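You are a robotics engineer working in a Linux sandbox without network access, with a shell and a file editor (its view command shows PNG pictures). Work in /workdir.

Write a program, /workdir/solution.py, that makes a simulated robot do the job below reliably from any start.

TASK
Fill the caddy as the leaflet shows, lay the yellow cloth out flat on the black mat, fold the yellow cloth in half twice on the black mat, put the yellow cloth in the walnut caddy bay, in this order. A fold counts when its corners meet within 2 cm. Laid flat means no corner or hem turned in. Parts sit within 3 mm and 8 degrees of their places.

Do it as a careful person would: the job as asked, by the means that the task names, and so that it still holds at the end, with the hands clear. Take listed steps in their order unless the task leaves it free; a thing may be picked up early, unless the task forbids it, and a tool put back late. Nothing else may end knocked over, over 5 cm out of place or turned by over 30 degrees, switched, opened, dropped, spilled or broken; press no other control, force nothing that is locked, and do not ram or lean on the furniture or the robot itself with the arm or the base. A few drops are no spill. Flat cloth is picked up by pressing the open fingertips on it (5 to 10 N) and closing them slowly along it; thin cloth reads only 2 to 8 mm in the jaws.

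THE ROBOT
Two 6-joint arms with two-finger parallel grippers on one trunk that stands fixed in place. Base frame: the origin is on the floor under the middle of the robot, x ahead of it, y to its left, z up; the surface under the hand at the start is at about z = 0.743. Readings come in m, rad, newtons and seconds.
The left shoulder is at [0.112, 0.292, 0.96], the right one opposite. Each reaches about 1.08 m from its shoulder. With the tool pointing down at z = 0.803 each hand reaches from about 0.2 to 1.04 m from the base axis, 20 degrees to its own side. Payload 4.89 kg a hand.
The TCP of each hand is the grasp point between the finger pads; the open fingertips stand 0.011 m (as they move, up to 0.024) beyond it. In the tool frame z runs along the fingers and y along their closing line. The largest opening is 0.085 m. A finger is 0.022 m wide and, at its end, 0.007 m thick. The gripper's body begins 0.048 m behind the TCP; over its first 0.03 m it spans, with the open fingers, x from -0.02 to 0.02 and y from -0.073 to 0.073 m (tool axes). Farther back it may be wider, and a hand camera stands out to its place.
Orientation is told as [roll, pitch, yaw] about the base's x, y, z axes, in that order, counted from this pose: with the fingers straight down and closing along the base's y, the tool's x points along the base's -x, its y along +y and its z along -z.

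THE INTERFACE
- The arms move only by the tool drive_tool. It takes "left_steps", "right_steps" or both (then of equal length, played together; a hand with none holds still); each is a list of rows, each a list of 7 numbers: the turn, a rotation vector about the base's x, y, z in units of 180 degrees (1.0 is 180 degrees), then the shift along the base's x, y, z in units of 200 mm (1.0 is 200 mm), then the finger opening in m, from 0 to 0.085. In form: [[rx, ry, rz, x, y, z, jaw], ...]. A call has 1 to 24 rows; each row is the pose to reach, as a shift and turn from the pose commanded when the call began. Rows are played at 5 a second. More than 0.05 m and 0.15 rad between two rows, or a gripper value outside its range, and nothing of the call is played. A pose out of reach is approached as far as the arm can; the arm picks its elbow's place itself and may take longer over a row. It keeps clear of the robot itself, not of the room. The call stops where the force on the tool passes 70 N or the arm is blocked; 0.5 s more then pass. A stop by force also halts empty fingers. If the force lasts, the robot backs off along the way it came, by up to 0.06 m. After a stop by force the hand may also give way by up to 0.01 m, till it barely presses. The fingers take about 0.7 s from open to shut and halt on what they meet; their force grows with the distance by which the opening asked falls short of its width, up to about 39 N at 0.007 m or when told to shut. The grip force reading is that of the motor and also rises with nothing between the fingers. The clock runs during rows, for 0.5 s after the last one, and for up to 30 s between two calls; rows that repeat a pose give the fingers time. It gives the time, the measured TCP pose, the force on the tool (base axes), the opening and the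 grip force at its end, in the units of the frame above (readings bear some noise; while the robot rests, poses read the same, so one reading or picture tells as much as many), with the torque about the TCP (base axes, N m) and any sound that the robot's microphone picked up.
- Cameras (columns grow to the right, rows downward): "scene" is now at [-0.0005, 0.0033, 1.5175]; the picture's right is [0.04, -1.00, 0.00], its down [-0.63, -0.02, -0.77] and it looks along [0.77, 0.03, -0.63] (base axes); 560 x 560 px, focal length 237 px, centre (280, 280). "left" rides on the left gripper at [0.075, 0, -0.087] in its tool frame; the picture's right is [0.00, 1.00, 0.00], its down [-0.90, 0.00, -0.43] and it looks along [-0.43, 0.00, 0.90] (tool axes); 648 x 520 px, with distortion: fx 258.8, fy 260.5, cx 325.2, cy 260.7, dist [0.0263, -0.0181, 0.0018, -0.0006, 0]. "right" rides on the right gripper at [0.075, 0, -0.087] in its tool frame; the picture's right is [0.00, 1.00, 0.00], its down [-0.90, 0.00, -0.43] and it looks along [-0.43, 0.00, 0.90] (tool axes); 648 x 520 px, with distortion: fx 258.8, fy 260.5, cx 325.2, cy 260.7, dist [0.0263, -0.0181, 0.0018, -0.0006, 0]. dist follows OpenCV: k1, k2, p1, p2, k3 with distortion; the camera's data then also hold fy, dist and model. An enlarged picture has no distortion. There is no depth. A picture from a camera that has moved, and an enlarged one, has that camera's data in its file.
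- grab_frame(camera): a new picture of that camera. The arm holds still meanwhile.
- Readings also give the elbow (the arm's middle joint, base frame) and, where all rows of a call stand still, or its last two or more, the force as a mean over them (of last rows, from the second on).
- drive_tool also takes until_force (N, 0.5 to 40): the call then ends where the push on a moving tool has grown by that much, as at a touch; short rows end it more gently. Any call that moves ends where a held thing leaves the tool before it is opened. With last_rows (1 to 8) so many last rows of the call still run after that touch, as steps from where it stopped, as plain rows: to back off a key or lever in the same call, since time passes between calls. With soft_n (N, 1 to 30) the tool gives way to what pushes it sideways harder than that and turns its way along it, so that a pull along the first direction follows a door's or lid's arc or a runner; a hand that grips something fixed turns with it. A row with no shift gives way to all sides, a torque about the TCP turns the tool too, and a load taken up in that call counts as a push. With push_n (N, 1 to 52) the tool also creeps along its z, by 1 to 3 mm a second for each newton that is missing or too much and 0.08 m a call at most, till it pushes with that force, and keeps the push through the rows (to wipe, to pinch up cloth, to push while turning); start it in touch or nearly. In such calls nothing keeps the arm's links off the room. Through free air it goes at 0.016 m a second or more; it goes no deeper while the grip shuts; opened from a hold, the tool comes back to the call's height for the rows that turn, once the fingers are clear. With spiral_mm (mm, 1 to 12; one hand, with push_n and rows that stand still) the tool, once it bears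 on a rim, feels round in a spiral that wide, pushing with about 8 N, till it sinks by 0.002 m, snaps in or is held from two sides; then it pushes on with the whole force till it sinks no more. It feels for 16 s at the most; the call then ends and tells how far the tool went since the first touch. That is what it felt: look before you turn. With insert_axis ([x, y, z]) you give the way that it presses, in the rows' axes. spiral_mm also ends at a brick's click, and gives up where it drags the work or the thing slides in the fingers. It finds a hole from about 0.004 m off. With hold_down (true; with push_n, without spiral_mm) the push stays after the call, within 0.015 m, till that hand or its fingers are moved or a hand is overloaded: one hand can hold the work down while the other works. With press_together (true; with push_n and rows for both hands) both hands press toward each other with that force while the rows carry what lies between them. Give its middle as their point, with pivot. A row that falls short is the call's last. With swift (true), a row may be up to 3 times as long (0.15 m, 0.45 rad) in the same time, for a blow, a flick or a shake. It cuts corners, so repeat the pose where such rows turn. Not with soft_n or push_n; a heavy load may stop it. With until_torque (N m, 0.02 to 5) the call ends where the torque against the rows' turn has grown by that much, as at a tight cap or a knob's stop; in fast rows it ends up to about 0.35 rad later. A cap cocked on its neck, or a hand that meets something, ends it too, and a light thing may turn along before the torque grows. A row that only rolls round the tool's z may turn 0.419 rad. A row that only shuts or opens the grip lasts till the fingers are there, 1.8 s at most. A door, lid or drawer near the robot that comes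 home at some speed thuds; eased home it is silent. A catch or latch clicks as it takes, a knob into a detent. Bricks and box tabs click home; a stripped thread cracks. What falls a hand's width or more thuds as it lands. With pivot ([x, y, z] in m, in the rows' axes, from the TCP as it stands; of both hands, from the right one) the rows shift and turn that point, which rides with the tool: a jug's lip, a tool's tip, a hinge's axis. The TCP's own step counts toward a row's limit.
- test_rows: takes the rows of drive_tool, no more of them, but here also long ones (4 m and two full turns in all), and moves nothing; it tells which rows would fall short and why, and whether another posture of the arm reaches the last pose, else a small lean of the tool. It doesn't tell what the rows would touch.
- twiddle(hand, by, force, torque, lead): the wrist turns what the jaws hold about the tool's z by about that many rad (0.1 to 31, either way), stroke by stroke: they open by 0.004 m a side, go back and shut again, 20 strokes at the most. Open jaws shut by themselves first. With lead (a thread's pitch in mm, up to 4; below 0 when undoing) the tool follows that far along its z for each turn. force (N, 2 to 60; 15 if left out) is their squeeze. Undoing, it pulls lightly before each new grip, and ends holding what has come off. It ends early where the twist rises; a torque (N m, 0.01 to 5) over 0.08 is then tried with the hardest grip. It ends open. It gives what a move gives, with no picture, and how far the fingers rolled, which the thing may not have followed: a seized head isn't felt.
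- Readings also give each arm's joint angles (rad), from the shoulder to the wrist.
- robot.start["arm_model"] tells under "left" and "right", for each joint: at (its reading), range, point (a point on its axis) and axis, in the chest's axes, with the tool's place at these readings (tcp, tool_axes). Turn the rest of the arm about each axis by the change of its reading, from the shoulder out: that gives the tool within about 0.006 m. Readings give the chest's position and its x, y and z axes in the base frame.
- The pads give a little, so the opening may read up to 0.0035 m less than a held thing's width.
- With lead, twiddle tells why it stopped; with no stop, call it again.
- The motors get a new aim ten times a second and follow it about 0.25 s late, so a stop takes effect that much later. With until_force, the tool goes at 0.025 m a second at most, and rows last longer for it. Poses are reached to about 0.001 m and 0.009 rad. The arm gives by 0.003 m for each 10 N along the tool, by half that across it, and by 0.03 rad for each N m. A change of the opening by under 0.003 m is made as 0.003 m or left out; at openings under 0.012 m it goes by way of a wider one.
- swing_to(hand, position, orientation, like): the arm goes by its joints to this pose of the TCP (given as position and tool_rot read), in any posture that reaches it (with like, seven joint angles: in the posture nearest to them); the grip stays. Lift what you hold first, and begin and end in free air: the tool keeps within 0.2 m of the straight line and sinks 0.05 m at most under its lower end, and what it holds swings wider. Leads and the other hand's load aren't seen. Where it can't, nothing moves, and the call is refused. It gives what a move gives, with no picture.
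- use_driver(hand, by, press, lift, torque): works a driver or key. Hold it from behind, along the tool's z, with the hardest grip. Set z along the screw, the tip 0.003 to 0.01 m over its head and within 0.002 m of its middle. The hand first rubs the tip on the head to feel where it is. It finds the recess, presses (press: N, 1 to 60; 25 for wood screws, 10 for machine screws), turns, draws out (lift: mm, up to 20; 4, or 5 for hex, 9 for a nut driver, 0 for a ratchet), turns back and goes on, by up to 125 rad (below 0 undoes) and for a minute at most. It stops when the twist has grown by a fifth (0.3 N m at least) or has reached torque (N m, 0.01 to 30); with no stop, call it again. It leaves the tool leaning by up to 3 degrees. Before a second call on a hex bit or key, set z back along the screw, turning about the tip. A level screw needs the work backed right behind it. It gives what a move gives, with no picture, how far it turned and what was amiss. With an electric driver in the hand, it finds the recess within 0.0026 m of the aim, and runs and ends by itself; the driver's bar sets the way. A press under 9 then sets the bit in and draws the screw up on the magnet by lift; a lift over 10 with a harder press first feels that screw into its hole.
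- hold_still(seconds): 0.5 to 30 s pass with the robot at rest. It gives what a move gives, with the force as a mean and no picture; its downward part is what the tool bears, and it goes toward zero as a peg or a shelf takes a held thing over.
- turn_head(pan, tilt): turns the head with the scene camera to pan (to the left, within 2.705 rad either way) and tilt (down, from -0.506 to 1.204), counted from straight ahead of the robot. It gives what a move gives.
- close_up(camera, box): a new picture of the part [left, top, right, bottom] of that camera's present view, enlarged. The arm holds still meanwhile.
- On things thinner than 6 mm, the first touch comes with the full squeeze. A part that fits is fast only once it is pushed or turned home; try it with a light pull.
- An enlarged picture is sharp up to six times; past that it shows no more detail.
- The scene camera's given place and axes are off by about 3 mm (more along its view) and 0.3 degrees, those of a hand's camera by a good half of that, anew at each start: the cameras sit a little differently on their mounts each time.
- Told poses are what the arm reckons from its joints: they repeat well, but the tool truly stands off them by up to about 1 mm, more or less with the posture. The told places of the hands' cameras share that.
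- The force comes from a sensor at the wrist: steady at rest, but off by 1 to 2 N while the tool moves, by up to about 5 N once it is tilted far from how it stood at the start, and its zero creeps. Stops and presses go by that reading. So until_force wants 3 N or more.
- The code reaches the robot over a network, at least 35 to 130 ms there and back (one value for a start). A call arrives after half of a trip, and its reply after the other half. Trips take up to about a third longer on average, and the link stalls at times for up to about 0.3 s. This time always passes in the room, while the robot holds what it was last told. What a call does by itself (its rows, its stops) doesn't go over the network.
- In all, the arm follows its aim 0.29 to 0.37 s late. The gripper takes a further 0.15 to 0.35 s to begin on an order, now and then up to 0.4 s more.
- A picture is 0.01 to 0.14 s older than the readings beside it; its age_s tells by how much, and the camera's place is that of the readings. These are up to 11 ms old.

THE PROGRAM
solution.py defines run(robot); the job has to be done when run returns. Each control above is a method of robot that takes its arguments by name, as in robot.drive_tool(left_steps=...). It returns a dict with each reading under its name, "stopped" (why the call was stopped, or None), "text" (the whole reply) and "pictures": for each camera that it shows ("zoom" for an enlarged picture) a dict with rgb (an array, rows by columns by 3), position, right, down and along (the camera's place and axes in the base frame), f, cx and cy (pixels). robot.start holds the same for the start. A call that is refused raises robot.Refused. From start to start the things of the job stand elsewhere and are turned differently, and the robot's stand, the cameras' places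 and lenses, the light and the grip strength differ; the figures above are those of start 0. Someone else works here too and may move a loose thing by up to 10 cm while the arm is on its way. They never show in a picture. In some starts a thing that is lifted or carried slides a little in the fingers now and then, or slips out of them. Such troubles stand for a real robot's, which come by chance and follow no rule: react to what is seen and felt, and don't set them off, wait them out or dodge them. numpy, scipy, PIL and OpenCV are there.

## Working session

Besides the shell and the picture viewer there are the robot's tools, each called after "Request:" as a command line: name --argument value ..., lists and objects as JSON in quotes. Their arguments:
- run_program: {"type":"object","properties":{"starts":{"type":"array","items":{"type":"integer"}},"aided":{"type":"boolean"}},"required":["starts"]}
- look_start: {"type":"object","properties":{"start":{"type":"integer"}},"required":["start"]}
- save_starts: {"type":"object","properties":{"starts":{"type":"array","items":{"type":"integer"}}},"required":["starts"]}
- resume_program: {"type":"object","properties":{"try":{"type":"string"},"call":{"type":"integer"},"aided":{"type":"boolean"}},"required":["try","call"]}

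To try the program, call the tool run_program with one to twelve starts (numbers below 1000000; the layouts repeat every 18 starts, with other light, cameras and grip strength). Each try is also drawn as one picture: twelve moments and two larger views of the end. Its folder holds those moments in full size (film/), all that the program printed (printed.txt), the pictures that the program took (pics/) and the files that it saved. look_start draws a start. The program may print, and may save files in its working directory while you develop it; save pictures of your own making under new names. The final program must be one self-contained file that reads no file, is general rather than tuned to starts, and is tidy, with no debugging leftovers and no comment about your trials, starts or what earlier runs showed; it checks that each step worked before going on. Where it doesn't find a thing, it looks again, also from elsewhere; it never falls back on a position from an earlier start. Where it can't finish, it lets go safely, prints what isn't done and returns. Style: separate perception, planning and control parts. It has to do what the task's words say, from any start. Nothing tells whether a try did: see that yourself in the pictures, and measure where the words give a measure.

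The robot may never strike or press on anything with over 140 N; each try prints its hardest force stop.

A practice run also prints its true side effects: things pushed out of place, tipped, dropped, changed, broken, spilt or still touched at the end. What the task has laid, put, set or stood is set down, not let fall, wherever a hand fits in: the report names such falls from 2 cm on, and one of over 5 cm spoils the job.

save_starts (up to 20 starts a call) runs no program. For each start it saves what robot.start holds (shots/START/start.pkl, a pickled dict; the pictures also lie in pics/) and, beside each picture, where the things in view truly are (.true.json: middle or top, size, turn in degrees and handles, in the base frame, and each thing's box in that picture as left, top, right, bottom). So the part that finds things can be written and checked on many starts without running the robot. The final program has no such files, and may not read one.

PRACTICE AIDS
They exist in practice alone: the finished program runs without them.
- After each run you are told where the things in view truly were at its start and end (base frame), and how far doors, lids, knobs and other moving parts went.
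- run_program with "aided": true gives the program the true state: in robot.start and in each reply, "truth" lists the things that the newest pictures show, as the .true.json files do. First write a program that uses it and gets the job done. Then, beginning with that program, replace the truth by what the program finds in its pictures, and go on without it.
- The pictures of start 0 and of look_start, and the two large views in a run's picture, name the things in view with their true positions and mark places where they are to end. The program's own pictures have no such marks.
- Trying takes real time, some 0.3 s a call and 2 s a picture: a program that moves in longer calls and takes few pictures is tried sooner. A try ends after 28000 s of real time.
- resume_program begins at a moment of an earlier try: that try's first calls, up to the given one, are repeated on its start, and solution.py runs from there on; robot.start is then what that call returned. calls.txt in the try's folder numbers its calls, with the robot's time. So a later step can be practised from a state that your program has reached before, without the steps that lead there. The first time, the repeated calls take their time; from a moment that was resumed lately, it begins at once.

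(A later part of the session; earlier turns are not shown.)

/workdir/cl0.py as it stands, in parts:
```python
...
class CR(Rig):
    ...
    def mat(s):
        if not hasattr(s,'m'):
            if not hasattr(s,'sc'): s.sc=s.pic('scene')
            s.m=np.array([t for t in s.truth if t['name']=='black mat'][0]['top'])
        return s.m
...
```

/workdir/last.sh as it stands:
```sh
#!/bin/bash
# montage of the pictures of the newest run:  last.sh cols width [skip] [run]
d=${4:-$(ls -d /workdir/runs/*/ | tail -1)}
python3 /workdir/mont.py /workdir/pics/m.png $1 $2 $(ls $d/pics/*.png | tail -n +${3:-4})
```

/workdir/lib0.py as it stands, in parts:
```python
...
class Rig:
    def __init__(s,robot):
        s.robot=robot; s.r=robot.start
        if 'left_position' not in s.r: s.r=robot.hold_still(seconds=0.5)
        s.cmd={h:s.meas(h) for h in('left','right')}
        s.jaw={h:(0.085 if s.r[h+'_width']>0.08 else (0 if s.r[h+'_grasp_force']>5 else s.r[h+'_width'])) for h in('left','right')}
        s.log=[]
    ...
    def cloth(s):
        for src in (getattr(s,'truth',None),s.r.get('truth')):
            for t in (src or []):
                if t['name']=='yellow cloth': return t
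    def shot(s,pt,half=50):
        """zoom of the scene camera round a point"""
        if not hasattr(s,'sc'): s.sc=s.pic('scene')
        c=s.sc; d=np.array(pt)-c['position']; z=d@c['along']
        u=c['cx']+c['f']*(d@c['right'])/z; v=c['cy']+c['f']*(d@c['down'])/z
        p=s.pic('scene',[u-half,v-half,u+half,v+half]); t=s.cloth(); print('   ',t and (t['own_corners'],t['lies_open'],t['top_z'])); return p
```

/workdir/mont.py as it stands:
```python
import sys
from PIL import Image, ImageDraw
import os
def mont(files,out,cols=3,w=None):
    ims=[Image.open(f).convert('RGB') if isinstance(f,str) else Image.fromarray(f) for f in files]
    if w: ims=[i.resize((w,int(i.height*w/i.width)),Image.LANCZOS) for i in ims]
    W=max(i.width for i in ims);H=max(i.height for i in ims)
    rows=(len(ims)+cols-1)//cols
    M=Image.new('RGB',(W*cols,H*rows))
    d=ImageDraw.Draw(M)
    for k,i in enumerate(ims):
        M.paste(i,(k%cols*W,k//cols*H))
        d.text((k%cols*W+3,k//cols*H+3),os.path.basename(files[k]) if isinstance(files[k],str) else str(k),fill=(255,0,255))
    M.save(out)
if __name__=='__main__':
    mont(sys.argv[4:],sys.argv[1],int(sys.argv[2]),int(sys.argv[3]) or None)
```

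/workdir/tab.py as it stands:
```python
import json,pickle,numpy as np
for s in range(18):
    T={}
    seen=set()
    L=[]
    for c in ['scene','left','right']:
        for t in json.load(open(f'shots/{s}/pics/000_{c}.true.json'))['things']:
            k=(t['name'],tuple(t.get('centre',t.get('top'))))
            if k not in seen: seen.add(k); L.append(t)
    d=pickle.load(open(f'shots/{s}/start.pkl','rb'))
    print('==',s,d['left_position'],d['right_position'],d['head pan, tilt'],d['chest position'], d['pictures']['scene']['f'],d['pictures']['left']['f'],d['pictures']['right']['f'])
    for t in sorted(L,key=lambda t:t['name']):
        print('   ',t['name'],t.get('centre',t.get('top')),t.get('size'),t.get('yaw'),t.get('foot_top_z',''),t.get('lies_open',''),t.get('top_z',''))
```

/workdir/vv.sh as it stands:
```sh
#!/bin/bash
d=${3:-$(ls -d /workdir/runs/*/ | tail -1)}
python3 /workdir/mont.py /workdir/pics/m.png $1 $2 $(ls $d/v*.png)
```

View /workdir/pics/m.png

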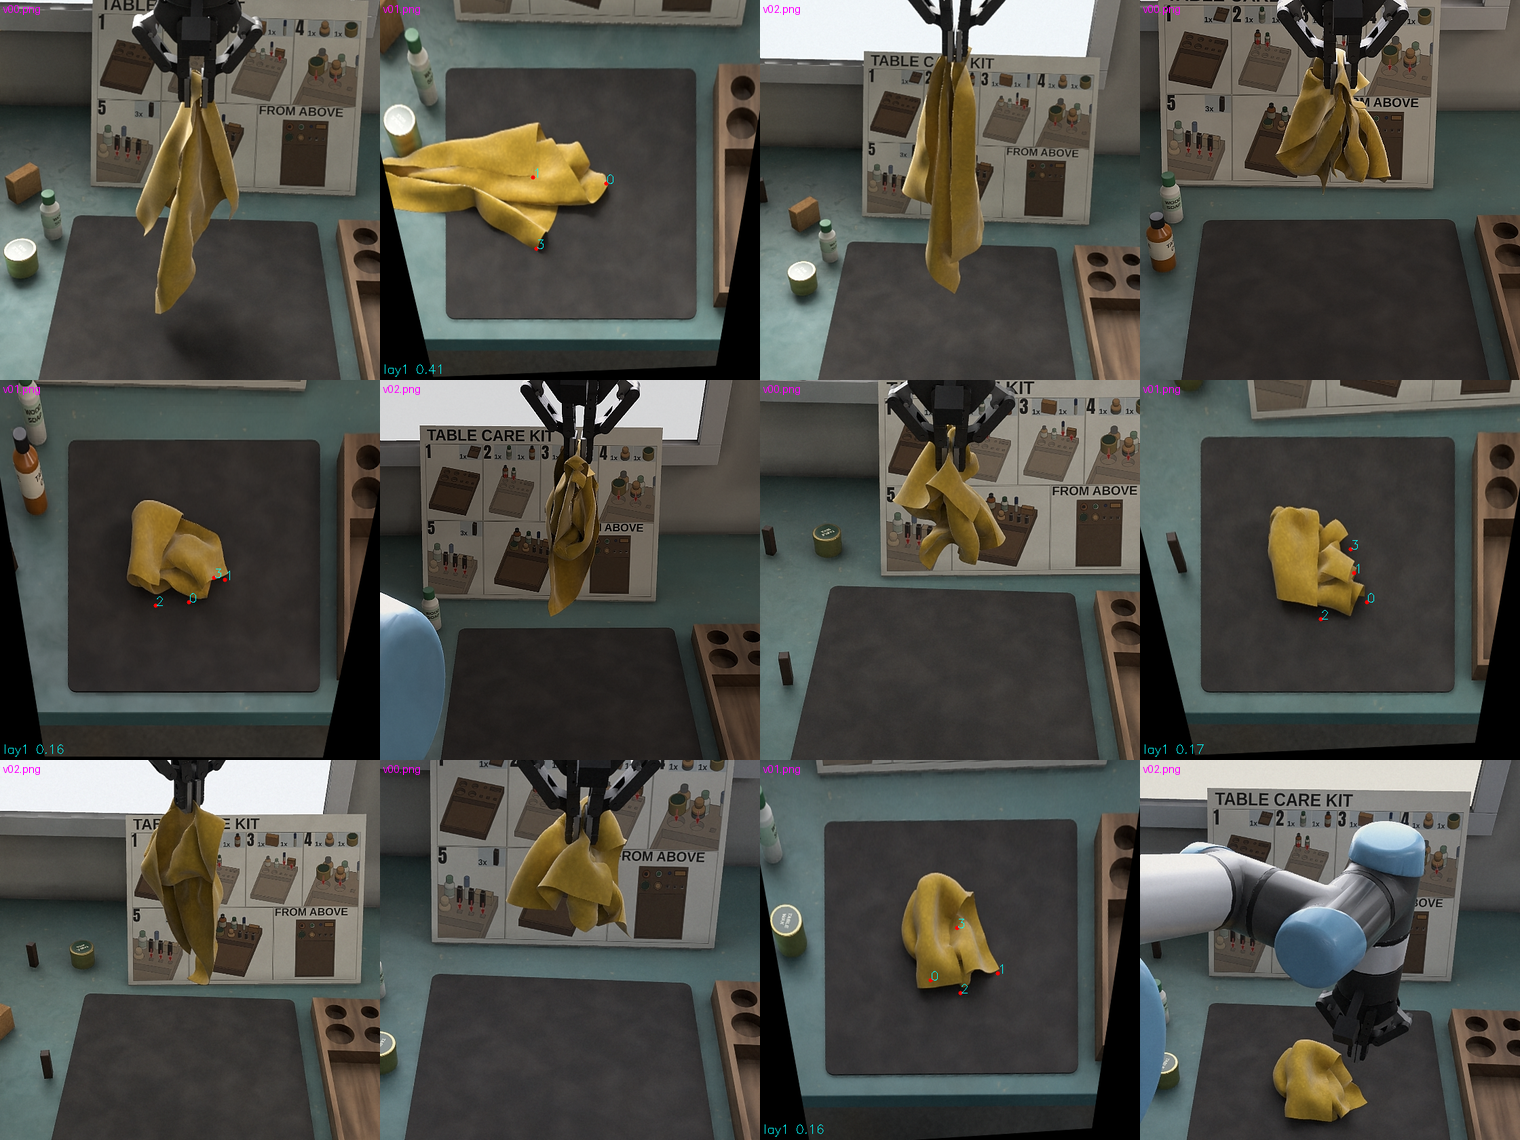

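```bash
mkdir -p /workdir/src; cd /workdir
cat > src/a_geometry.py <<'E'
import itertools
from dataclasses import dataclass, field, replace

import cv2
import numpy as np
from scipy import ndimage, optimize
from scipy.spatial.transform import Rotation

# =============================================================================
# Geometry: frames, cameras and the arms' reach
# =============================================================================

LEFT, RIGHT = "left", "right"
HANDS = (LEFT, RIGHT)
OUTWARD = {LEFT: 1.0, RIGHT: -1.0}
UP = np.array([0.0, 0.0, 1.0])
FINGERS_DOWN = np.diag([-1.0, 1.0, -1.0])
MAX_JAW = 0.085


def unit(v):
    v = np.asarray(v, float)
    return v / max(np.linalg.norm(v), 1e-12)


def dist(a, b):
    return float(np.linalg.norm(np.asarray(a, float) - np.asarray(b, float)))


def heading(angle):
    return np.array([np.cos(angle), np.sin(angle)])


def bearing(v):
    return float(np.arctan2(v[1], v[0]))


def across(v):
    """The plane vector v turned left by a right angle."""
    return np.array([-v[1], v[0]])


def wrap(angle, period=2 * np.pi):
    return (angle + period / 2) % period - period / 2


def at_height(xy, z):
    return np.array([xy[0], xy[1], z], float)


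def turn(rotvec):
    return Rotation.from_rotvec(rotvec).as_matrix()


def turn_z(angle):
    c, s = np.cos(angle), np.sin(angle)
    return np.array([[c, -s, 0.0], [s, c, 0.0], [0.0, 0.0, 1.0]])


def turn_between(a, b):
    """The shortest rotation that takes direction a to direction b."""
    axis = np.cross(a, b)
    return turn(unit(axis) * np.arctan2(np.linalg.norm(axis), np.dot(a, b)))


def tool_axes(yaw=0.0, lean=(0.0, 0.0)):
    """Tool axes: fingers down and turned by yaw, then pointed toward the plane vector lean by its length (rad)."""
    return turn([lean[1], -lean[0], 0.0]) @ turn_z(yaw) @ FINGERS_DOWN


def yaw_and_lean(axes):
    swing = turn_between(-UP, axes[:, 2])
    rotvec = Rotation.from_matrix(swing).as_rotvec()
    upright = swing.T @ axes @ FINGERS_DOWN
    return bearing(upright[:, 0]), np.array([-rotvec[1], rotvec[0]])


@dataclass
class Pose:
    """A place and three axes (columns) in the base frame."""
    p: np.ndarray
    axes: np.ndarray

    def __matmul__(self, other):
        return Pose(self.p + self.axes @ other.p, self.axes @ other.axes)

    def inverse(self):
        return Pose(-self.axes.T @ self.p, self.axes.T)

    def shifted(self, shift):
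        return Pose(self.p + shift, self.axes)

    def raised(self, height):
        return self.shifted(height * UP)

    def at_z(self, z):
        return Pose(at_height(self.p, z), self.axes)

    def to_base(self, points):
        return np.asarray(points) @ self.axes.T + self.p

    def to_local(self, points):
        return (np.asarray(points) - self.p) @ self.axes


def fingertip_reach(jaw):
    """How far the fingertips stand beyond the TCP at this opening."""
    return 0.024 - 0.057 + np.sqrt(0.057 ** 2 - (jaw / 2 - 0.006) ** 2)


class View:
    """A picture together with its camera."""

    def __init__(self, picture):
        self.rgb = np.ascontiguousarray(picture["rgb"])
        axes = np.column_stack([picture[name] for name in ("right", "down", "along")])
        u, _, vt = np.linalg.svd(axes)
        self.pose = Pose(np.array(picture["position"], float), u @ vt)
        self.focal = np.array([picture["f"], picture.get("fy", picture["f"])], float)
        self.centre = np.array([picture["cx"], picture["cy"]], float) - 0.5
        self.lens = np.array(picture.get("dist", np.zeros(5)), float)
        self.size = np.array(self.rgb.shape[1::-1])

    def _distort(self, xy):
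        if not self.lens.any():
            return xy
        k1, k2, p1, p2, k3 = self.lens
        x, y = xy[..., 0], xy[..., 1]
        r2 = x * x + y * y
        capped = np.minimum(r2, 3.2)
        radial = 1 + capped * (k1 + capped * (k2 + capped * k3))
        return np.stack([x * radial + 2 * p1 * x * y + p2 * (capped + 2 * x * x),
                         y * radial + p1 * (capped + 2 * y * y) + 2 * p2 * x * y], -1)

    def project(self, points):
        local = self.pose.to_local(points)
        return self._distort(local[..., :2] / np.maximum(local[..., 2:], 1e-3)) * self.focal + self.centre

    def rays(self, pixels):
        target = (np.asarray(pixels, float) - self.centre) / self.focal
        xy = target
        for _ in range(6 if self.lens.any() else 0):
            xy = xy + target - self._distort(xy)
        return np.concatenate([xy, np.ones_like(xy[..., :1])], -1) @ self.pose.axes.T

    def on_plane(self, pixels, z):
        rays = self.rays(pixels)
        return self.pose.p + rays * (z - self.pose.p[2]) / np.minimum(rays[..., 2:], -1e-6)

    def holds(self, pixels, margin=0):
        return np.all((pixels >= margin) & (pixels <= self.size - 1 - margin), -1)


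def sample(image, pixels):
    """Bilinear samples of an image at (column, row) places; zero outside it."""
    pixels = np.asarray(pixels, np.float32)
    flat = pixels.reshape(-1, 2)
    padded = np.concatenate([flat, np.zeros((-len(flat) % 1024, 2), np.float32)]).reshape(-1, 1024, 2)
    values = cv2.remap(image, padded, None, cv2.INTER_LINEAR)
    return values.reshape(-1, *image.shape[2:])[:len(flat)].reshape(*pixels.shape[:-1], *image.shape[2:])


class Grid:
    """A level map of the table: rows run along x, columns along y."""

    def __init__(self, low, high, step):
        self.low, self.step = np.array(low[:2], float), step
        self.shape = tuple(int(n) for n in np.ceil((np.array(high[:2]) - self.low) / step))

    @classmethod
    def around(cls, centre, half, step):
        return cls(np.asarray(centre[:2]) - half, np.asarray(centre[:2]) + half, step)

    def points(self, z):
        rows, columns = np.indices(self.shape)
        return np.stack([self.low[0] + rows * self.step, self.low[1] + columns * self.step, np.full(self.shape, z)], -1)

    def to_xy(self, pixels):
        return np.asarray(pixels, float)[..., ::-1] * self.step + self.low

    def to_pixels(self, xy):
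        return ((np.asarray(xy, float)[..., :2] - self.low) / self.step)[..., ::-1]

    def rectify(self, view, image, z):
        return sample(image, view.project(self.points(z)))


class ArmModel:
    """Closed-form reach of one arm, with the lengths taken from the robot's own arm model."""

    def __init__(self, model, chest):
        points = np.array(model["point"]) + chest
        tcp = np.array(model["tcp"]) + chest
        normal = unit(model["axis"][1])

        def in_plane(v):
            return float(np.linalg.norm(v - normal * (v @ normal)))

        self.base = points[0]
        self.upper, self.fore = in_plane(points[3] - points[1]), in_plane(points[4] - points[3])
        self.offset = float((tcp - self.base) @ normal)
        tool_z = np.array(model["tool_axes"])[2]
        self.hand = float((tcp - points[5]) @ tool_z)
        self.wrist = in_plane(tcp - self.hand * tool_z - points[5])
        self.roll_limit = model["range"][6][1] - 0.05

    def azimuth(self, point):
        reach = point[:2] - self.base[:2]
        return bearing(reach) - np.arcsin(np.clip(self.offset / np.linalg.norm(reach), -1, 1))

    def posture(self, pose):
        """The reach to spare (negative where the pose can't be taken) and the wrist's two joint centres."""
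        centre = pose.p - self.hand * pose.axes[:, 2]
        azimuth = self.azimuth(centre)
        radial, normal = at_height(heading(azimuth), 0), at_height(heading(azimuth + np.pi / 2), 0)
        link = np.cross(pose.axes[:, 2], normal)
        if np.linalg.norm(link) < 0.3:
            return -1.0, centre, centre
        link = unit(link)
        first = centre - self.wrist * link
        span = np.hypot((first - self.base) @ radial, first[2] - self.base[2])
        roll = np.arccos(np.clip(-pose.axes[:, 0] @ link, -1, 1))
        spare = min(self.upper + self.fore - 0.003 - span, span - 0.16)
        return (spare if roll < self.roll_limit else -1.0), centre, first - self.offset * normal

    def spare(self, pose):
        return self.posture(pose)[0]

    def reaches(self, *poses):
        return all(self.spare(pose) > 0 for pose in poses)

    def leaning(self, point, yaw, lean=(0.0, 0.0), spare=0.01):
        """The pose at this point, leaning away from the shoulder no more than the reach asks."""
        outward = heading(self.azimuth(point))
        poses = [Pose(np.array(point, float), tool_axes(yaw, lean + outward * extra)) for extra in np.arange(0, 1.45, 0.05)]
        return next((pose for pose in poses if self.spare(pose) > spare), max(poses, key=self.spare))
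E
cat > src/c_control.py <<'E'


# =============================================================================
# Control: moves, grips and pictures
# =============================================================================

ROW_TIME = 0.2
MAX_ROWS = 24


class Rig:
    """The robot's controls in terms of absolute poses."""

    def __init__(self, robot):
        self.robot = robot
        self.reading = robot.start
        chest = np.array(self.reading["chest position"])
        self.arm = {hand: ArmModel(robot.start["arm_model"][hand], chest) for hand in HANDS}
        self.aim = {hand: self.pose(hand) for hand in HANDS}
        self.jaw = {hand: min(self.width(hand), MAX_JAW) for hand in HANDS}
        self.lens = {camera: View(picture) for camera, picture in robot.start["pictures"].items()}

    def pose(self, hand):
        axes = Rotation.from_euler("xyz", self.reading[hand + "_tool_rot"]).as_matrix() @ FINGERS_DOWN
        return Pose(np.array(self.reading[hand + "_position"], float), axes)

    def width(self, hand):
        return self.reading[hand + "_width"]

    def force(self, hand):
        return np.array(self.reading[hand + "_wrist_force"], float)

    def rest(self, seconds=0.5):
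        self.reading = self.robot.hold_still(seconds=seconds)

    def play(self, rows, **options):
        """Plays {hand: [(pose, jaw), ...]}. Returns why it was stopped, or None."""
        for first in range(0, len(next(iter(rows.values()))), MAX_ROWS):
            part = {hand: path[first:first + MAX_ROWS] for hand, path in rows.items()}
            steps = {hand + "_steps": [self._row(hand, *row) for row in path] for hand, path in part.items()}
            self.reading = self.robot.drive_tool(**steps, **options)
            stopped = self.reading["stopped"]
            short = False
            for hand, path in part.items():
                aim, self.jaw[hand] = path[-1]
                miss = dist(aim.p, self.pose(hand).p)
                short |= miss > 0.015 and "push_n" not in options
                self.aim[hand] = self.pose(hand) if stopped or miss > 0.004 or "push_n" in options else aim
            if stopped or short:
                return stopped or "the arm fell short"
        return None

    def _row(self, hand, pose, jaw):
        origin = self.aim[hand]
        rotvec = Rotation.from_matrix(pose.axes @ origin.axes.T).as_rotvec()
        return [float(x) for x in (*rotvec / np.pi, *(pose.p - origin.p) / 0.2, np.clip(jaw, 0.0, MAX_JAW))]

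    def _unwound(self, hand, pose):
        """Yaw and lean of a pose, with the yaw counted the way round that the wrist can go."""
        yaw, lean = yaw_and_lean(pose.axes)
        ahead = self.arm[hand].azimuth(pose.p)
        return np.array([ahead + wrap(yaw - ahead), *lean])

    def rows_through(self, ways, speed=0.22, spin=0.65):
        """Rows that lead each hand through its poses; the hands pass their n-th poses together."""
        last = {hand: self.aim[hand] for hand in ways}
        rows = {hand: [] for hand in ways}
        for stage in zip(*ways.values()):
            goal = dict(zip(ways, stage))
            angles = {hand: (self._unwound(hand, last[hand]), self._unwound(hand, goal[hand])) for hand in ways}
            seconds = max(max(dist(last[hand].p, goal[hand].p) / speed, dist(*angles[hand]) / spin) for hand in ways)
            count = max(1, int(np.ceil(seconds / ROW_TIME - 1e-6)))
            for hand, share in itertools.product(ways, np.arange(1, count + 1) / count):
                yaw, *lean = angles[hand][0] + share * (angles[hand][1] - angles[hand][0])
                rows[hand].append(Pose(last[hand].p + share * (goal[hand].p - last[hand].p), tool_axes(yaw, lean)))
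            last = goal
        return rows

    def move(self, ways, jaw=None, speed=0.22, spin=0.65, settle=0, **options):
        """Moves {hand: pose or list of poses}. Returns why it was stopped, or None."""
        ways = {hand: way if isinstance(way, list) else [way] for hand, way in ways.items()}
        rows = self.rows_through(ways, speed, spin)
        jaws = {hand: self.jaw[hand] if jaw is None else jaw for hand in ways}
        return self.play({hand: [(pose, jaws[hand]) for pose in path + path[-1:] * settle]
                          for hand, path in rows.items()}, **options)

    def trim(self, hand, pose, tolerance=0.0004):
        """Takes out what is left between the measured pose and this one."""
        for _ in range(3):
            if dist(self.pose(hand).p, pose.p) < tolerance:
                break
            self.aim[hand] = self.pose(hand)
            self.move({hand: pose}, settle=1)

    def set_jaws(self, hands, jaw, rows=2):
        return self.play({hand: [(self.aim[hand], jaw)] * rows for hand in hands})

    def look(self, camera):
        view = View(self.robot.grab_frame(camera=camera)["pictures"][camera])
        self.lens[camera] = view
        return view

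    def zoom(self, camera, points, margin=0.0):
        """An enlarged picture that holds these points of the base frame."""
        lens = self.lens[camera]
        if camera in HANDS:
            lens.pose = self.pose(camera) @ self.mount[camera]
        pixels = lens.project(points)
        low = np.clip(pixels.min(0) - margin, 0, lens.size - 24)
        high = np.clip(pixels.max(0) + margin, low + 24, lens.size)
        box = [int(n) for n in (*low, *high)]
        return View(self.robot.close_up(camera=camera, box=box)["pictures"]["zoom"])
E
sed -i 's/^        self.lens = {camera: View(picture).*/&\n        self.mount = {hand: self.pose(hand).inverse() @ self.lens[hand].pose for hand in HANDS}/' src/c_control.py
cat > dev.py <<'E'
"""dev harness: loads src/*.py into one namespace and wraps the robot with logging"""
import glob, time, pickle, os, sys, json
import numpy as np
from PIL import Image
for _f in sorted(glob.glob('/workdir/src/*.py')):
    exec(compile(open(_f).read(), _f, 'exec'), globals())
np.set_printoptions(precision=4, suppress=True, linewidth=200)
_LOG=None
def log(*a):
    global _LOG
    if _LOG is None: _LOG=open('log.txt','a')
    print(*a,file=_LOG,flush=True)
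class Spy:
    def __init__(s,robot,start=None):
        s.r=robot; s.Refused=robot.Refused; s.start=robot.start; s.truth=robot.start.get('truth'); s.n=0; s.things={}
        s.note(robot.start)
        if 'arm_model' not in s.start or len(s.start['pictures'])<3:
            st=dict(robot.hold_still(seconds=0.5)); st['arm_model']=pickle.load(open('/workdir/shots/0/start.pkl','rb'))['arm_model']
            st['pictures']={}
            for c in ('scene','left','right'):
                r=robot.grab_frame(camera=c); st['pictures'][c]=r['pictures'][c]; s.note(r)
            s.start=st
    def note(s,r):
        if r.get('truth'):
            s.truth=r['truth']
            for t in s.truth: s.things[t['name']]=t
    def __getattr__(s,name):
        def f(**kw):
            t=time.time(); r=getattr(s.r,name)(**kw); s.n+=1; s.note(r)
            m=f"#{s.n} {name} real {time.time()-t:.1f} t={r.get('time')}"
            m+=' '+str({k:v for k,v in kw.items() if 'steps' not in k})
            for h in ('left','right'):
                if h+'_steps' in kw or (name=='hold_still'):
                    m+=f" | {h} n={len(kw.get(h+'_steps',[]))} {r[h+'_position']} {r[h+'_tool_rot']} w={r[h+'_width']} g={r[h+'_grasp_force']} F={r[h+'_wrist_force']}"
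            if r.get('stopped'): m+=' STOP '+r['stopped'][:90]
            extra=[k for k in r if k not in KNOWN and not k.startswith(('left','right','chest')) and 'times;' not in k]
            if extra and name!='test_rows': m+=' EXTRA '+str({k:r[k] for k in extra})
            log(m); return r
        return f
KNOWN={'stopped','text','time','head pan, tilt','truth','pictures','taken'}
_N=[0]
def save(img,tag=''):
    img=np.ascontiguousarray(img).copy()
    if tag: cv2.putText(img,tag,(5,img.shape[0]-8),0,0.6,(0,255,255),1)
    Image.fromarray(img).save(f'v{_N[0]:03d}.png'); _N[0]+=1
E
python3 -c "
from dev import *
d=pickle.load(open('shots/0/start.pkl','rb'))
for h in HANDS:
    a=ArmModel(d['arm_model'][h],np.array(d['chest position'])); print(vars(a))
a=ArmModel(d['arm_model']['left'],np.array(d['chest position']))
for p in ([0.96,0.3,1.0],[0.931,0.3,1.0],[0.6603,-0.0553,1.2093],[0.7097,-0.036,1.1685],[0.6521,-0.1797,1.0815]): print(a.spare(Pose(np.array(p),tool_axes())))
print(yaw_and_lean(tool_axes(1,(0.3,-0.2))),tool_axes(0,(0.3,0))[:,2], fingertip_reach(0.085),fingertip_reach(0.04),fingertip_reach(0))
"
```

```text
{'base': array([0.0599, 0.4199, 0.9599]), 'upper': 0.4250015368024957, 'fore': 0.39195821124183444, 'offset': -0.13403413961091784, 'hand': 0.2420109, 'wrist': 0.09997484682410537, 'roll_limit': 3.0043300000000004}
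{'base': array([ 0.0599, -0.4201,  0.9599]), 'upper': 0.4249540360316486, 'fore': 0.3920469595793848, 'offset': 0.1338943998737634, 'hand': 0.24206705, 'wrist': 0.10001609501148141, 'roll_limit': 3.0043300000000004}
-0.03256064234578693
-0.005212901480300847
-0.004008638104123996
-0.00379819504414336
-0.0034151560550808036
(1.0, array([ 0.3, -0.2])) [ 0.2955  0.     -0.9553] 0.010780703511935483 0.022253959134165217 0.023683330883073554
```

```bash
cd /workdir; cat > cl1.py <<'E'
from dev import *
ZM=0.743
class CX:
    def __init__(s,robot):
        s.spy=Spy(robot); s.g=Rig(s.spy)
        if 'black mat' not in s.spy.things: s.g.look('scene')
        s.m=np.array(s.spy.things['black mat']['top'])
        for h in HANDS:
            if s.g.reading[h+'_grasp_force']>10: s.g.jaw[h]=0
    def C(s): return np.array(s.spy.things['yellow cloth']['own_corners'])
    def cl(s): return s.spy.things['yellow cloth']
    def P(s,h,p,yaw=0,lean=(0,0)): return s.g.arm[h].leaning(np.array(p,float),yaw,np.array(lean,float))
    def park(s,*hs):
        s.g.move({h:s.P(h,[s.m[0]-0.1,s.m[1]+0.4*OUTWARD[h],1.0]) for h in hs or HANDS},speed=0.24)
    def top(s,tag=''):
        gr=Grid.around(s.m,0.28,0.001); v=s.g.zoom('scene',gr.points(ZM)[::559,::559].reshape(-1,3))
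        o=gr.rectify(v,v.rgb,ZM)[::-1,::-1].copy(); C=s.C()
        for k,c in enumerate(C):
            c=v.on_plane(v.project(c),ZM); q=tuple(int(x) for x in 559-gr.to_pixels(c)); cv2.circle(o,q,3,(255,0,0),-1); cv2.putText(o,str(k),q,0,0.7,(0,255,255),2)
        save(o,f"{tag} {s.cl()['lies_open']}"); log(tag,C.tolist(),s.cl()['lies_open'],s.cl()['top_z']); pickle.dump((v,s.cl()),open(f'top{_n()}.pkl','wb'))
        return C
    def side(s,c,half=0.22,tag=''):
        v=s.g.zoom('scene',np.array(c)+half*np.array([[0,1,1],[0,-1,-1],[0,1,-1],[0,-1,1]])); o=v.rgb.copy()
        for k,c in enumerate(s.C()):
            q=tuple(int(x) for x in v.project(c)); cv2.circle(o,q,3,(255,0,0),-1); cv2.putText(o,str(k),q,0,0.7,(0,255,255),2)
        save(o,tag); log(tag,s.C().tolist())
    def near_yaw(s,h,close_dir):
        y=bearing(close_dir)-np.pi/2
        return wrap(y,np.pi)
    def pinch(s,tg,w=0.04,N=7,z=ZM):
        """tg: hand->(xy,yaw,lean)"""
        g=s.g; T={}
        for h,t in tg.items():
            q=s.P(h,at_height(t[0],z+0.03),t[1],t[2] if len(t)>2 else (0,0))
            T[h]=Pose(at_height(t[0],z)-q.axes[:,2]*fingertip_reach(w),q.axes)
        g.move({h:[q.raised(0.1),q.raised(0.015)] for h,q in T.items()},jaw=w)
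        for h,q in T.items():
            g.move({h:q.raised(-0.012)},speed=0.025,until_force=4)
            a=g.aim[h]
            g.play({h:[(a,w)]*2+[(a,x) for x in np.linspace(w,0,7)[1:]]+[(a,0)]*2},push_n=N)
    def release(s,*hs,w=0.04):
        s.g.set_jaws(hs,w,3); s.g.move({h:s.g.aim[h].raised(0.1) for h in hs})
    def stretch(s,upto=0.12):
        g=s.g; d=unit(g.aim[LEFT].p-g.aim[RIGHT].p)
        r=g.move({h:g.aim[h].shifted(d*OUTWARD[h]*upto/2) for h in HANDS},speed=0.05,until_force=3)
        L=dist(g.pose(LEFT).p,g.pose(RIGHT).p); log('stretch',L,r); return L
import dev
def _n(): return dev._N[0]
E
cat > solution.py <<'E'
import sys,os
sys.path.insert(0,'/workdir')
from cl1 import *
def run(robot):
    x=CX(robot); g=x.g; m=x.m
    C=x.C(); c=np.array(x.cl()['centre']); k=np.linalg.norm(C-c,axis=1).argmax(); d=unit((c-C[k])[:2])
    x.park(RIGHT)
    x.pinch({LEFT:(C[k,:2]+0.03*d,x.near_yaw(LEFT,d))},z=0.742)
    up=x.P(LEFT,[m[0],m[1],1.2])
    g.move({LEFT:[g.aim[LEFT].raised(0.25),up]},settle=3)
    x.side([m[0],m[1],1.0],0.25,'hang')
    g.move({LEFT:[x.P(LEFT,[m[0],m[1]-0.12,1.17]),x.P(LEFT,[m[0],m[1]+0.08,0.92]),x.P(LEFT,[m[0],m[1]+0.24,0.80])]},speed=0.15)
    C=x.top('kite'); j=np.linalg.norm(C-g.aim[LEFT].p,axis=1).argmax(); d=unit((g.aim[LEFT].p-C[j])[:2])
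    x.pinch({RIGHT:(C[j,:2]+0.03*d,x.near_yaw(RIGHT,d))})
    L=dist(g.aim[LEFT].p,g.aim[RIGHT].p)-0.02
    def both(xx,z,L): return {h:x.P(h,[m[0]+xx,m[1]+OUTWARD[h]*L/2,z]) for h in HANDS}
    g.move(both(0.0,1.03,L))
    L=x.stretch()-0.005
    x.side([m[0],m[1],0.95],0.25,'diag')
    W=[both(0.12,1.02,L),both(0.0,0.88,L),both(-0.14,0.78,L)]
    g.move({h:[w[h] for w in W] for h in HANDS},speed=0.15)
    x.release(*HANDS); x.park()
    x.top('tri')
E
```

```text
(no output)
```

Request:
run_program --starts '[0,3,5,7,12]' --aided true

```text
start 0: the program ran to its end; ended at 54 s after 19 calls; force stops 0; side effects: none; picture: runs/007_start0/film.png
truly, at the start (base frame, m): table oil bottle middle [0.774, 0.377, 0.784], turned -178.0 degrees; wood soap bottle middle [0.806, 0.225, 0.78], turned -103.0 degrees; touch up pen middle [0.813, 0.435, 0.792], turned -90.0 degrees; cork block middle [0.894, 0.285, 0.763], turned 140.0 degrees; wax tin middle [0.736, 0.256, 0.758], turned 47.0 degrees; wax applicator middle [0.879, 0.463, 0.765], turned 92.0 degrees; filler stick middle [0.839, 0.501, 0.766], turned -176.0 degrees; filler stick middle [0.669, 0.337, 0.766], turned -126.0 degrees; filler stick middle [0.958, 0.379, 0.766], turned -73.0 degrees; yellow cloth middle [0.576, 0.372, 0.762], its own corners [[0.529, 0.411, 0.741], [0.563, 0.317, 0.741], [0.535, 0.358, 0.789], [0.609, 0.491, 0.741]], 20% lying open; black mat top [0.662, 0.015, 0.743], turned -90.0 degrees; walnut caddy bay top [0.601, -0.305, 0.746], turned -90.0 degrees; pen holder middle [0.747, 0.435, 0.752], turned -90.0 degrees; walnut caddy middle [0.657, -0.305, 0.757], turned -90.0 degrees
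truly, at the end (base frame, m): table oil bottle middle [0.774, 0.377, 0.784], turned -178.0 degrees; wood soap bottle middle [0.806, 0.225, 0.78], turned -103.0 degrees; touch up pen middle [0.813, 0.435, 0.792], turned -90.0 degrees; cork block middle [0.894, 0.285, 0.763], turned 140.0 degrees; wax tin middle [0.736, 0.256, 0.758], turned 47.0 degrees; wax applicator middle [0.879, 0.463, 0.765], turned 92.0 degrees; filler stick middle [0.839, 0.501, 0.766], turned -176.0 degrees; filler stick middle [0.669, 0.337, 0.766], turned -126.0 degrees; filler stick middle [0.958, 0.379, 0.766], turned -73.0 degrees; yellow cloth middle [0.542, 0.022, 0.751], its own corners [[0.68, -0.026, 0.744], [0.514, -0.133, 0.745], [0.582, 0.09, 0.744], [0.518, 0.169, 0.744]], 40% lying open; black mat top [0.662, 0.015, 0.743], turned -90.0 degrees; walnut caddy bay top [0.601, -0.305, 0.746], turned -90.0 degrees; walnut caddy middle [0.657, -0.305, 0.757], turned -90.0 degrees; pen holder middle [0.747, 0.435, 0.752], turned -90.0 degrees

start 3: the program ran to its end; ended at 53 s after 19 calls; force stops 0; side effects: none; picture: runs/007_start3/film.png
truly, at the start (base frame, m): table oil bottle middle [0.788, 0.533, 0.784], turned 150.0 degrees; wood soap bottle middle [0.946, 0.446, 0.78], turned -131.0 degrees; touch up pen middle [0.834, 0.404, 0.792], turned -99.0 degrees; cork block middle [0.743, 0.326, 0.763], turned -26.0 degrees; wax tin middle [0.936, 0.218, 0.758], turned 126.0 degrees; wax applicator middle [0.638, 0.325, 0.765], turned 30.0 degrees; filler stick middle [0.923, 0.308, 0.766], turned 73.0 degrees; filler stick middle [0.839, 0.513, 0.766], turned 115.0 degrees; filler stick middle [0.658, 0.227, 0.766], turned 8.0 degrees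; yellow cloth middle [0.555, 0.378, 0.766], its own corners [[0.503, 0.376, 0.741], [0.542, 0.266, 0.741], [0.495, 0.334, 0.753], [0.604, 0.476, 0.741]], 20% lying open; black mat top [0.662, 0.015, 0.743], turned -90.0 degrees; walnut caddy bay top [0.601, -0.305, 0.746], turned -90.0 degrees; pen holder middle [0.769, 0.415, 0.752], turned -99.0 degrees; walnut caddy middle [0.657, -0.305, 0.757], turned -90.0 degrees; leaflet middle [0.978, -0.08, 0.873], turned -87.0 degrees
truly, at the end (base frame, m): table oil bottle middle [0.788, 0.533, 0.784], turned 150.0 degrees; wood soap bottle middle [0.946, 0.446, 0.78], turned -131.0 degrees; touch up pen middle [0.834, 0.404, 0.792], turned -99.0 degrees; cork block middle [0.743, 0.326, 0.763], turned -26.0 degrees; wax tin middle [0.936, 0.218, 0.758], turned 126.0 degrees; wax applicator middle [0.638, 0.325, 0.765], turned 30.0 degrees; filler stick middle [0.923, 0.308, 0.766], turned 73.0 degrees; filler stick middle [0.839, 0.513, 0.766], turned 115.0 degrees; filler stick middle [0.653, 0.252, 0.746], turned 16.0 degrees; yellow cloth middle [0.559, 0.01, 0.748], its own corners [[0.643, 0.024, 0.744], [0.537, 0.126, 0.759], [0.715, 0.035, 0.744], [0.528, -0.157, 0.744]], 54% lying open; black mat top [0.662, 0.015, 0.743], turned -90.0 degrees; walnut caddy bay top [0.601, -0.305, 0.746], turned -90.0 degrees; walnut caddy middle [0.657, -0.305, 0.757], turned -90.0 degrees; pen holder middle [0.769, 0.415, 0.752], turned -99.0 degrees

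start 5: the program ran to its end; ended at 53 s after 19 calls; force stops 0; side effects: none; picture: runs/007_start5/film.png
truly, at the start (base frame, m): table oil bottle middle [0.877, 0.402, 0.784], turned 103.0 degrees; wood soap bottle middle [0.802, 0.225, 0.78], turned 101.0 degrees; touch up pen middle [0.813, 0.385, 0.792], turned -90.0 degrees; cork block middle [0.773, 0.515, 0.763], turned -38.0 degrees; wax tin middle [0.672, 0.198, 0.758], turned 164.0 degrees; wax applicator middle [0.784, 0.453, 0.765], turned 18.0 degrees; filler stick middle [0.97, 0.258, 0.766], turned -90.0 degrees; filler stick middle [0.614, 0.299, 0.766], turned -9.0 degrees; filler stick middle [0.726, 0.291, 0.766], turned 147.0 degrees; yellow cloth middle [0.53, 0.382, 0.759], its own corners [[0.479, 0.387, 0.741], [0.525, 0.284, 0.741], [0.463, 0.333, 0.741], [0.551, 0.496, 0.741]], 24% lying open; black mat top [0.662, -0.035, 0.743], turned -90.0 degrees; walnut caddy bay top [0.601, -0.355, 0.746], turned -90.0 degrees; pen holder middle [0.747, 0.385, 0.752], turned -90.0 degrees
truly, at the end (base frame, m): table oil bottle middle [0.877, 0.402, 0.784], turned 103.0 degrees; wood soap bottle middle [0.802, 0.225, 0.78], turned 101.0 degrees; touch up pen middle [0.813, 0.385, 0.792], turned -90.0 degrees; cork block middle [0.773, 0.515, 0.763], turned -38.0 degrees; wax tin middle [0.672, 0.198, 0.758], turned 164.0 degrees; wax applicator middle [0.784, 0.453, 0.765], turned 18.0 degrees; filler stick middle [0.97, 0.258, 0.766], turned -90.0 degrees; filler stick middle [0.614, 0.299, 0.766], turned -9.0 degrees; filler stick middle [0.726, 0.291, 0.766], turned 147.0 degrees; yellow cloth middle [0.561, 0.002, 0.752], its own corners [[0.732,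 -0.001, 0.744], [0.519, -0.158, 0.744], [0.589, 0.025, 0.744], [0.532, 0.1, 0.744]], 57% lying open; black mat top [0.662, -0.035, 0.743], turned -90.0 degrees; walnut caddy bay top [0.601, -0.355, 0.746], turned -90.0 degrees; walnut caddy middle [0.657, -0.355, 0.757], turned -90.0 degrees; pen holder middle [0.747, 0.385, 0.752], turned -90.0 degrees

start 7: the program ran to its end; ended at 44 s after 19 calls; force stops 0; side effects: none; picture: runs/007_start7/film.png
truly, at the start (base frame, m): table oil bottle middle [0.924, 0.218, 0.784], turned -105.0 degrees; wood soap bottle middle [0.758, 0.45, 0.78], turned 32.0 degrees; touch up pen middle [0.879, 0.368, 0.792], turned -95.0 degrees; cork block middle [0.705, 0.207, 0.763], turned 9.0 degrees; wax tin middle [0.801, 0.515, 0.758], turned -91.0 degrees; wax applicator middle [0.59, 0.474, 0.765], turned 46.0 degrees; filler stick middle [0.678, 0.368, 0.766], turned 109.0 degrees; filler stick middle [1.014, 0.241, 0.766], turned 129.0 degrees; filler stick middle [0.888, 0.278, 0.766], turned -31.0 degrees; yellow cloth middle [0.573, 0.309, 0.76], its own corners [[0.529, 0.317, 0.741], [0.561, 0.203, 0.741], [0.513, 0.275, 0.741], [0.644, 0.393, 0.742]], 19% lying open; black mat top [0.712, -0.035, 0.743], turned -90.0 degrees; walnut caddy bay top [0.651, -0.355, 0.746], turned -90.0 degrees; walnut caddy middle [0.707, -0.355, 0.757], turned -90.0 degrees; pen holder middle [0.813, 0.374, 0.752], turned -95.0 degrees
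truly, at the end (base frame, m): table oil bottle middle [0.924, 0.218, 0.784], turned -105.0 degrees; wood soap bottle middle [0.758, 0.45, 0.78], turned 32.0 degrees; touch up pen middle [0.879, 0.368, 0.792], turned -95.0 degrees; cork block middle [0.702, 0.24, 0.751], turned 9.0 degrees; wax tin middle [0.801, 0.515, 0.758], turned -91.0 degrees; wax applicator middle [0.59, 0.474, 0.765], turned 46.0 degrees; filler stick middle [0.678, 0.368, 0.766], turned 109.0 degrees; filler stick middle [1.014, 0.241, 0.766], turned 129.0 degrees; filler stick middle [0.888, 0.278, 0.766], turned -31.0 degrees; yellow cloth middle [0.603, -0.008, 0.75], its own corners [[0.759, -0.001, 0.744], [0.575, -0.183, 0.746], [0.652, 0.038, 0.744], [0.606, 0.105, 0.748]], 48% lying open; black mat top [0.712, -0.035, 0.743], turned -90.0 degrees; walnut caddy bay top [0.651, -0.355, 0.746], turned -90.0 degrees; walnut caddy middle [0.707, -0.355, 0.757], turned -90.0 degrees; pen holder middle [0.813, 0.374, 0.752], turned -95.0 degrees

start 12: the program ran to its end; ended at 52 s after 19 calls; force stops 0; side effects: none; picture: runs/007_start12/film.png
truly, at the start (base frame, m): table oil bottle middle [0.805, 0.197, 0.784], turned -91.0 degrees; wood soap bottle middle [0.905, 0.195, 0.78], turned -155.0 degrees; touch up pen middle [0.852, 0.377, 0.792], turned -91.0 degrees; cork block middle [0.924, 0.332, 0.763], turned -157.0 degrees; wax tin middle [0.781, 0.27, 0.758], turned 74.0 degrees; wax applicator middle [0.671, 0.489, 0.765], turned -142.0 degrees; filler stick middle [0.835, 0.448, 0.766], turned 106.0 degrees; filler stick middle [0.709, 0.232, 0.766], turned -29.0 degrees; filler stick middle [0.917, 0.45, 0.766], turned -126.0 degrees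; yellow cloth middle [0.592, 0.326, 0.764], its own corners [[0.543, 0.312, 0.741], [0.604, 0.239, 0.741], [0.543, 0.299, 0.781], [0.61, 0.454, 0.741]], 20% lying open; black mat top [0.712, -0.035, 0.743], turned -90.0 degrees; walnut caddy bay top [0.651, -0.355, 0.746], turned -90.0 degrees; pen holder middle [0.786, 0.379, 0.752], turned -91.0 degrees; walnut caddy middle [0.707, -0.355, 0.757], turned -90.0 degrees
truly, at the end (base frame, m): table oil bottle middle [0.805, 0.197, 0.784], turned -91.0 degrees; wood soap bottle middle [0.905, 0.195, 0.78], turned -155.0 degrees; touch up pen middle [0.852, 0.377, 0.792], turned -91.0 degrees; cork block middle [0.924, 0.332, 0.763], turned -157.0 degrees; wax tin middle [0.781, 0.27, 0.758], turned 74.0 degrees; wax applicator middle [0.671, 0.489, 0.765], turned -142.0 degrees; filler stick middle [0.835, 0.448, 0.766], turned 106.0 degrees; filler stick middle [0.709, 0.232, 0.766], turned -29.0 degrees; filler stick middle [0.917, 0.45, 0.766], turned -126.0 degrees; yellow cloth middle [0.608, -0.011, 0.751], its own corners [[0.733, -0.058, 0.744], [0.591, -0.181, 0.744], [0.655, 0.014, 0.744], [0.638, 0.104, 0.762]], 44% lying open; black mat top [0.712, -0.035, 0.743], turned -90.0 degrees; walnut caddy bay top [0.651, -0.355, 0.746], turned -90.0 degrees; walnut caddy middle [0.707, -0.355, 0.757], turned -90.0 degrees; pen holder middle [0.786, 0.379, 0.752], turned -91.0 degrees
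```

```bash
cd /workdir; cat > vn.sh <<'E'
#!/bin/bash
# vn.sh cols width [runprefix] : v*.png of all starts of the newest (or given) run
p=${3:-$(ls -d /workdir/runs/*/ | tail -1 | sed 's/.*runs\/\([0-9]*\)_.*/\1/')}
python3 /workdir/mont.py /workdir/pics/m.png $1 $2 $(for d in $(ls -dv /workdir/runs/${p}_*/); do ls $d/${4:-v*}.png; done)
E
chmod +x vn.sh; ./vn.sh 4 330; grep -h stretch runs/007*/log.txt | cut -c1-60
```

```text
stretch 0.26950567712016754 stopped in row 3 (left hand): th
stretch 0.2885003466202424 stopped in row 5 (right hand): th
stretch 0.3468145614013345 stopped in row 6 (right hand): th
stretch 0.24657114591938772 stopped in row 3 (right hand): t
stretch 0.2719298806677928 stopped in row 4 (left hand): the
```

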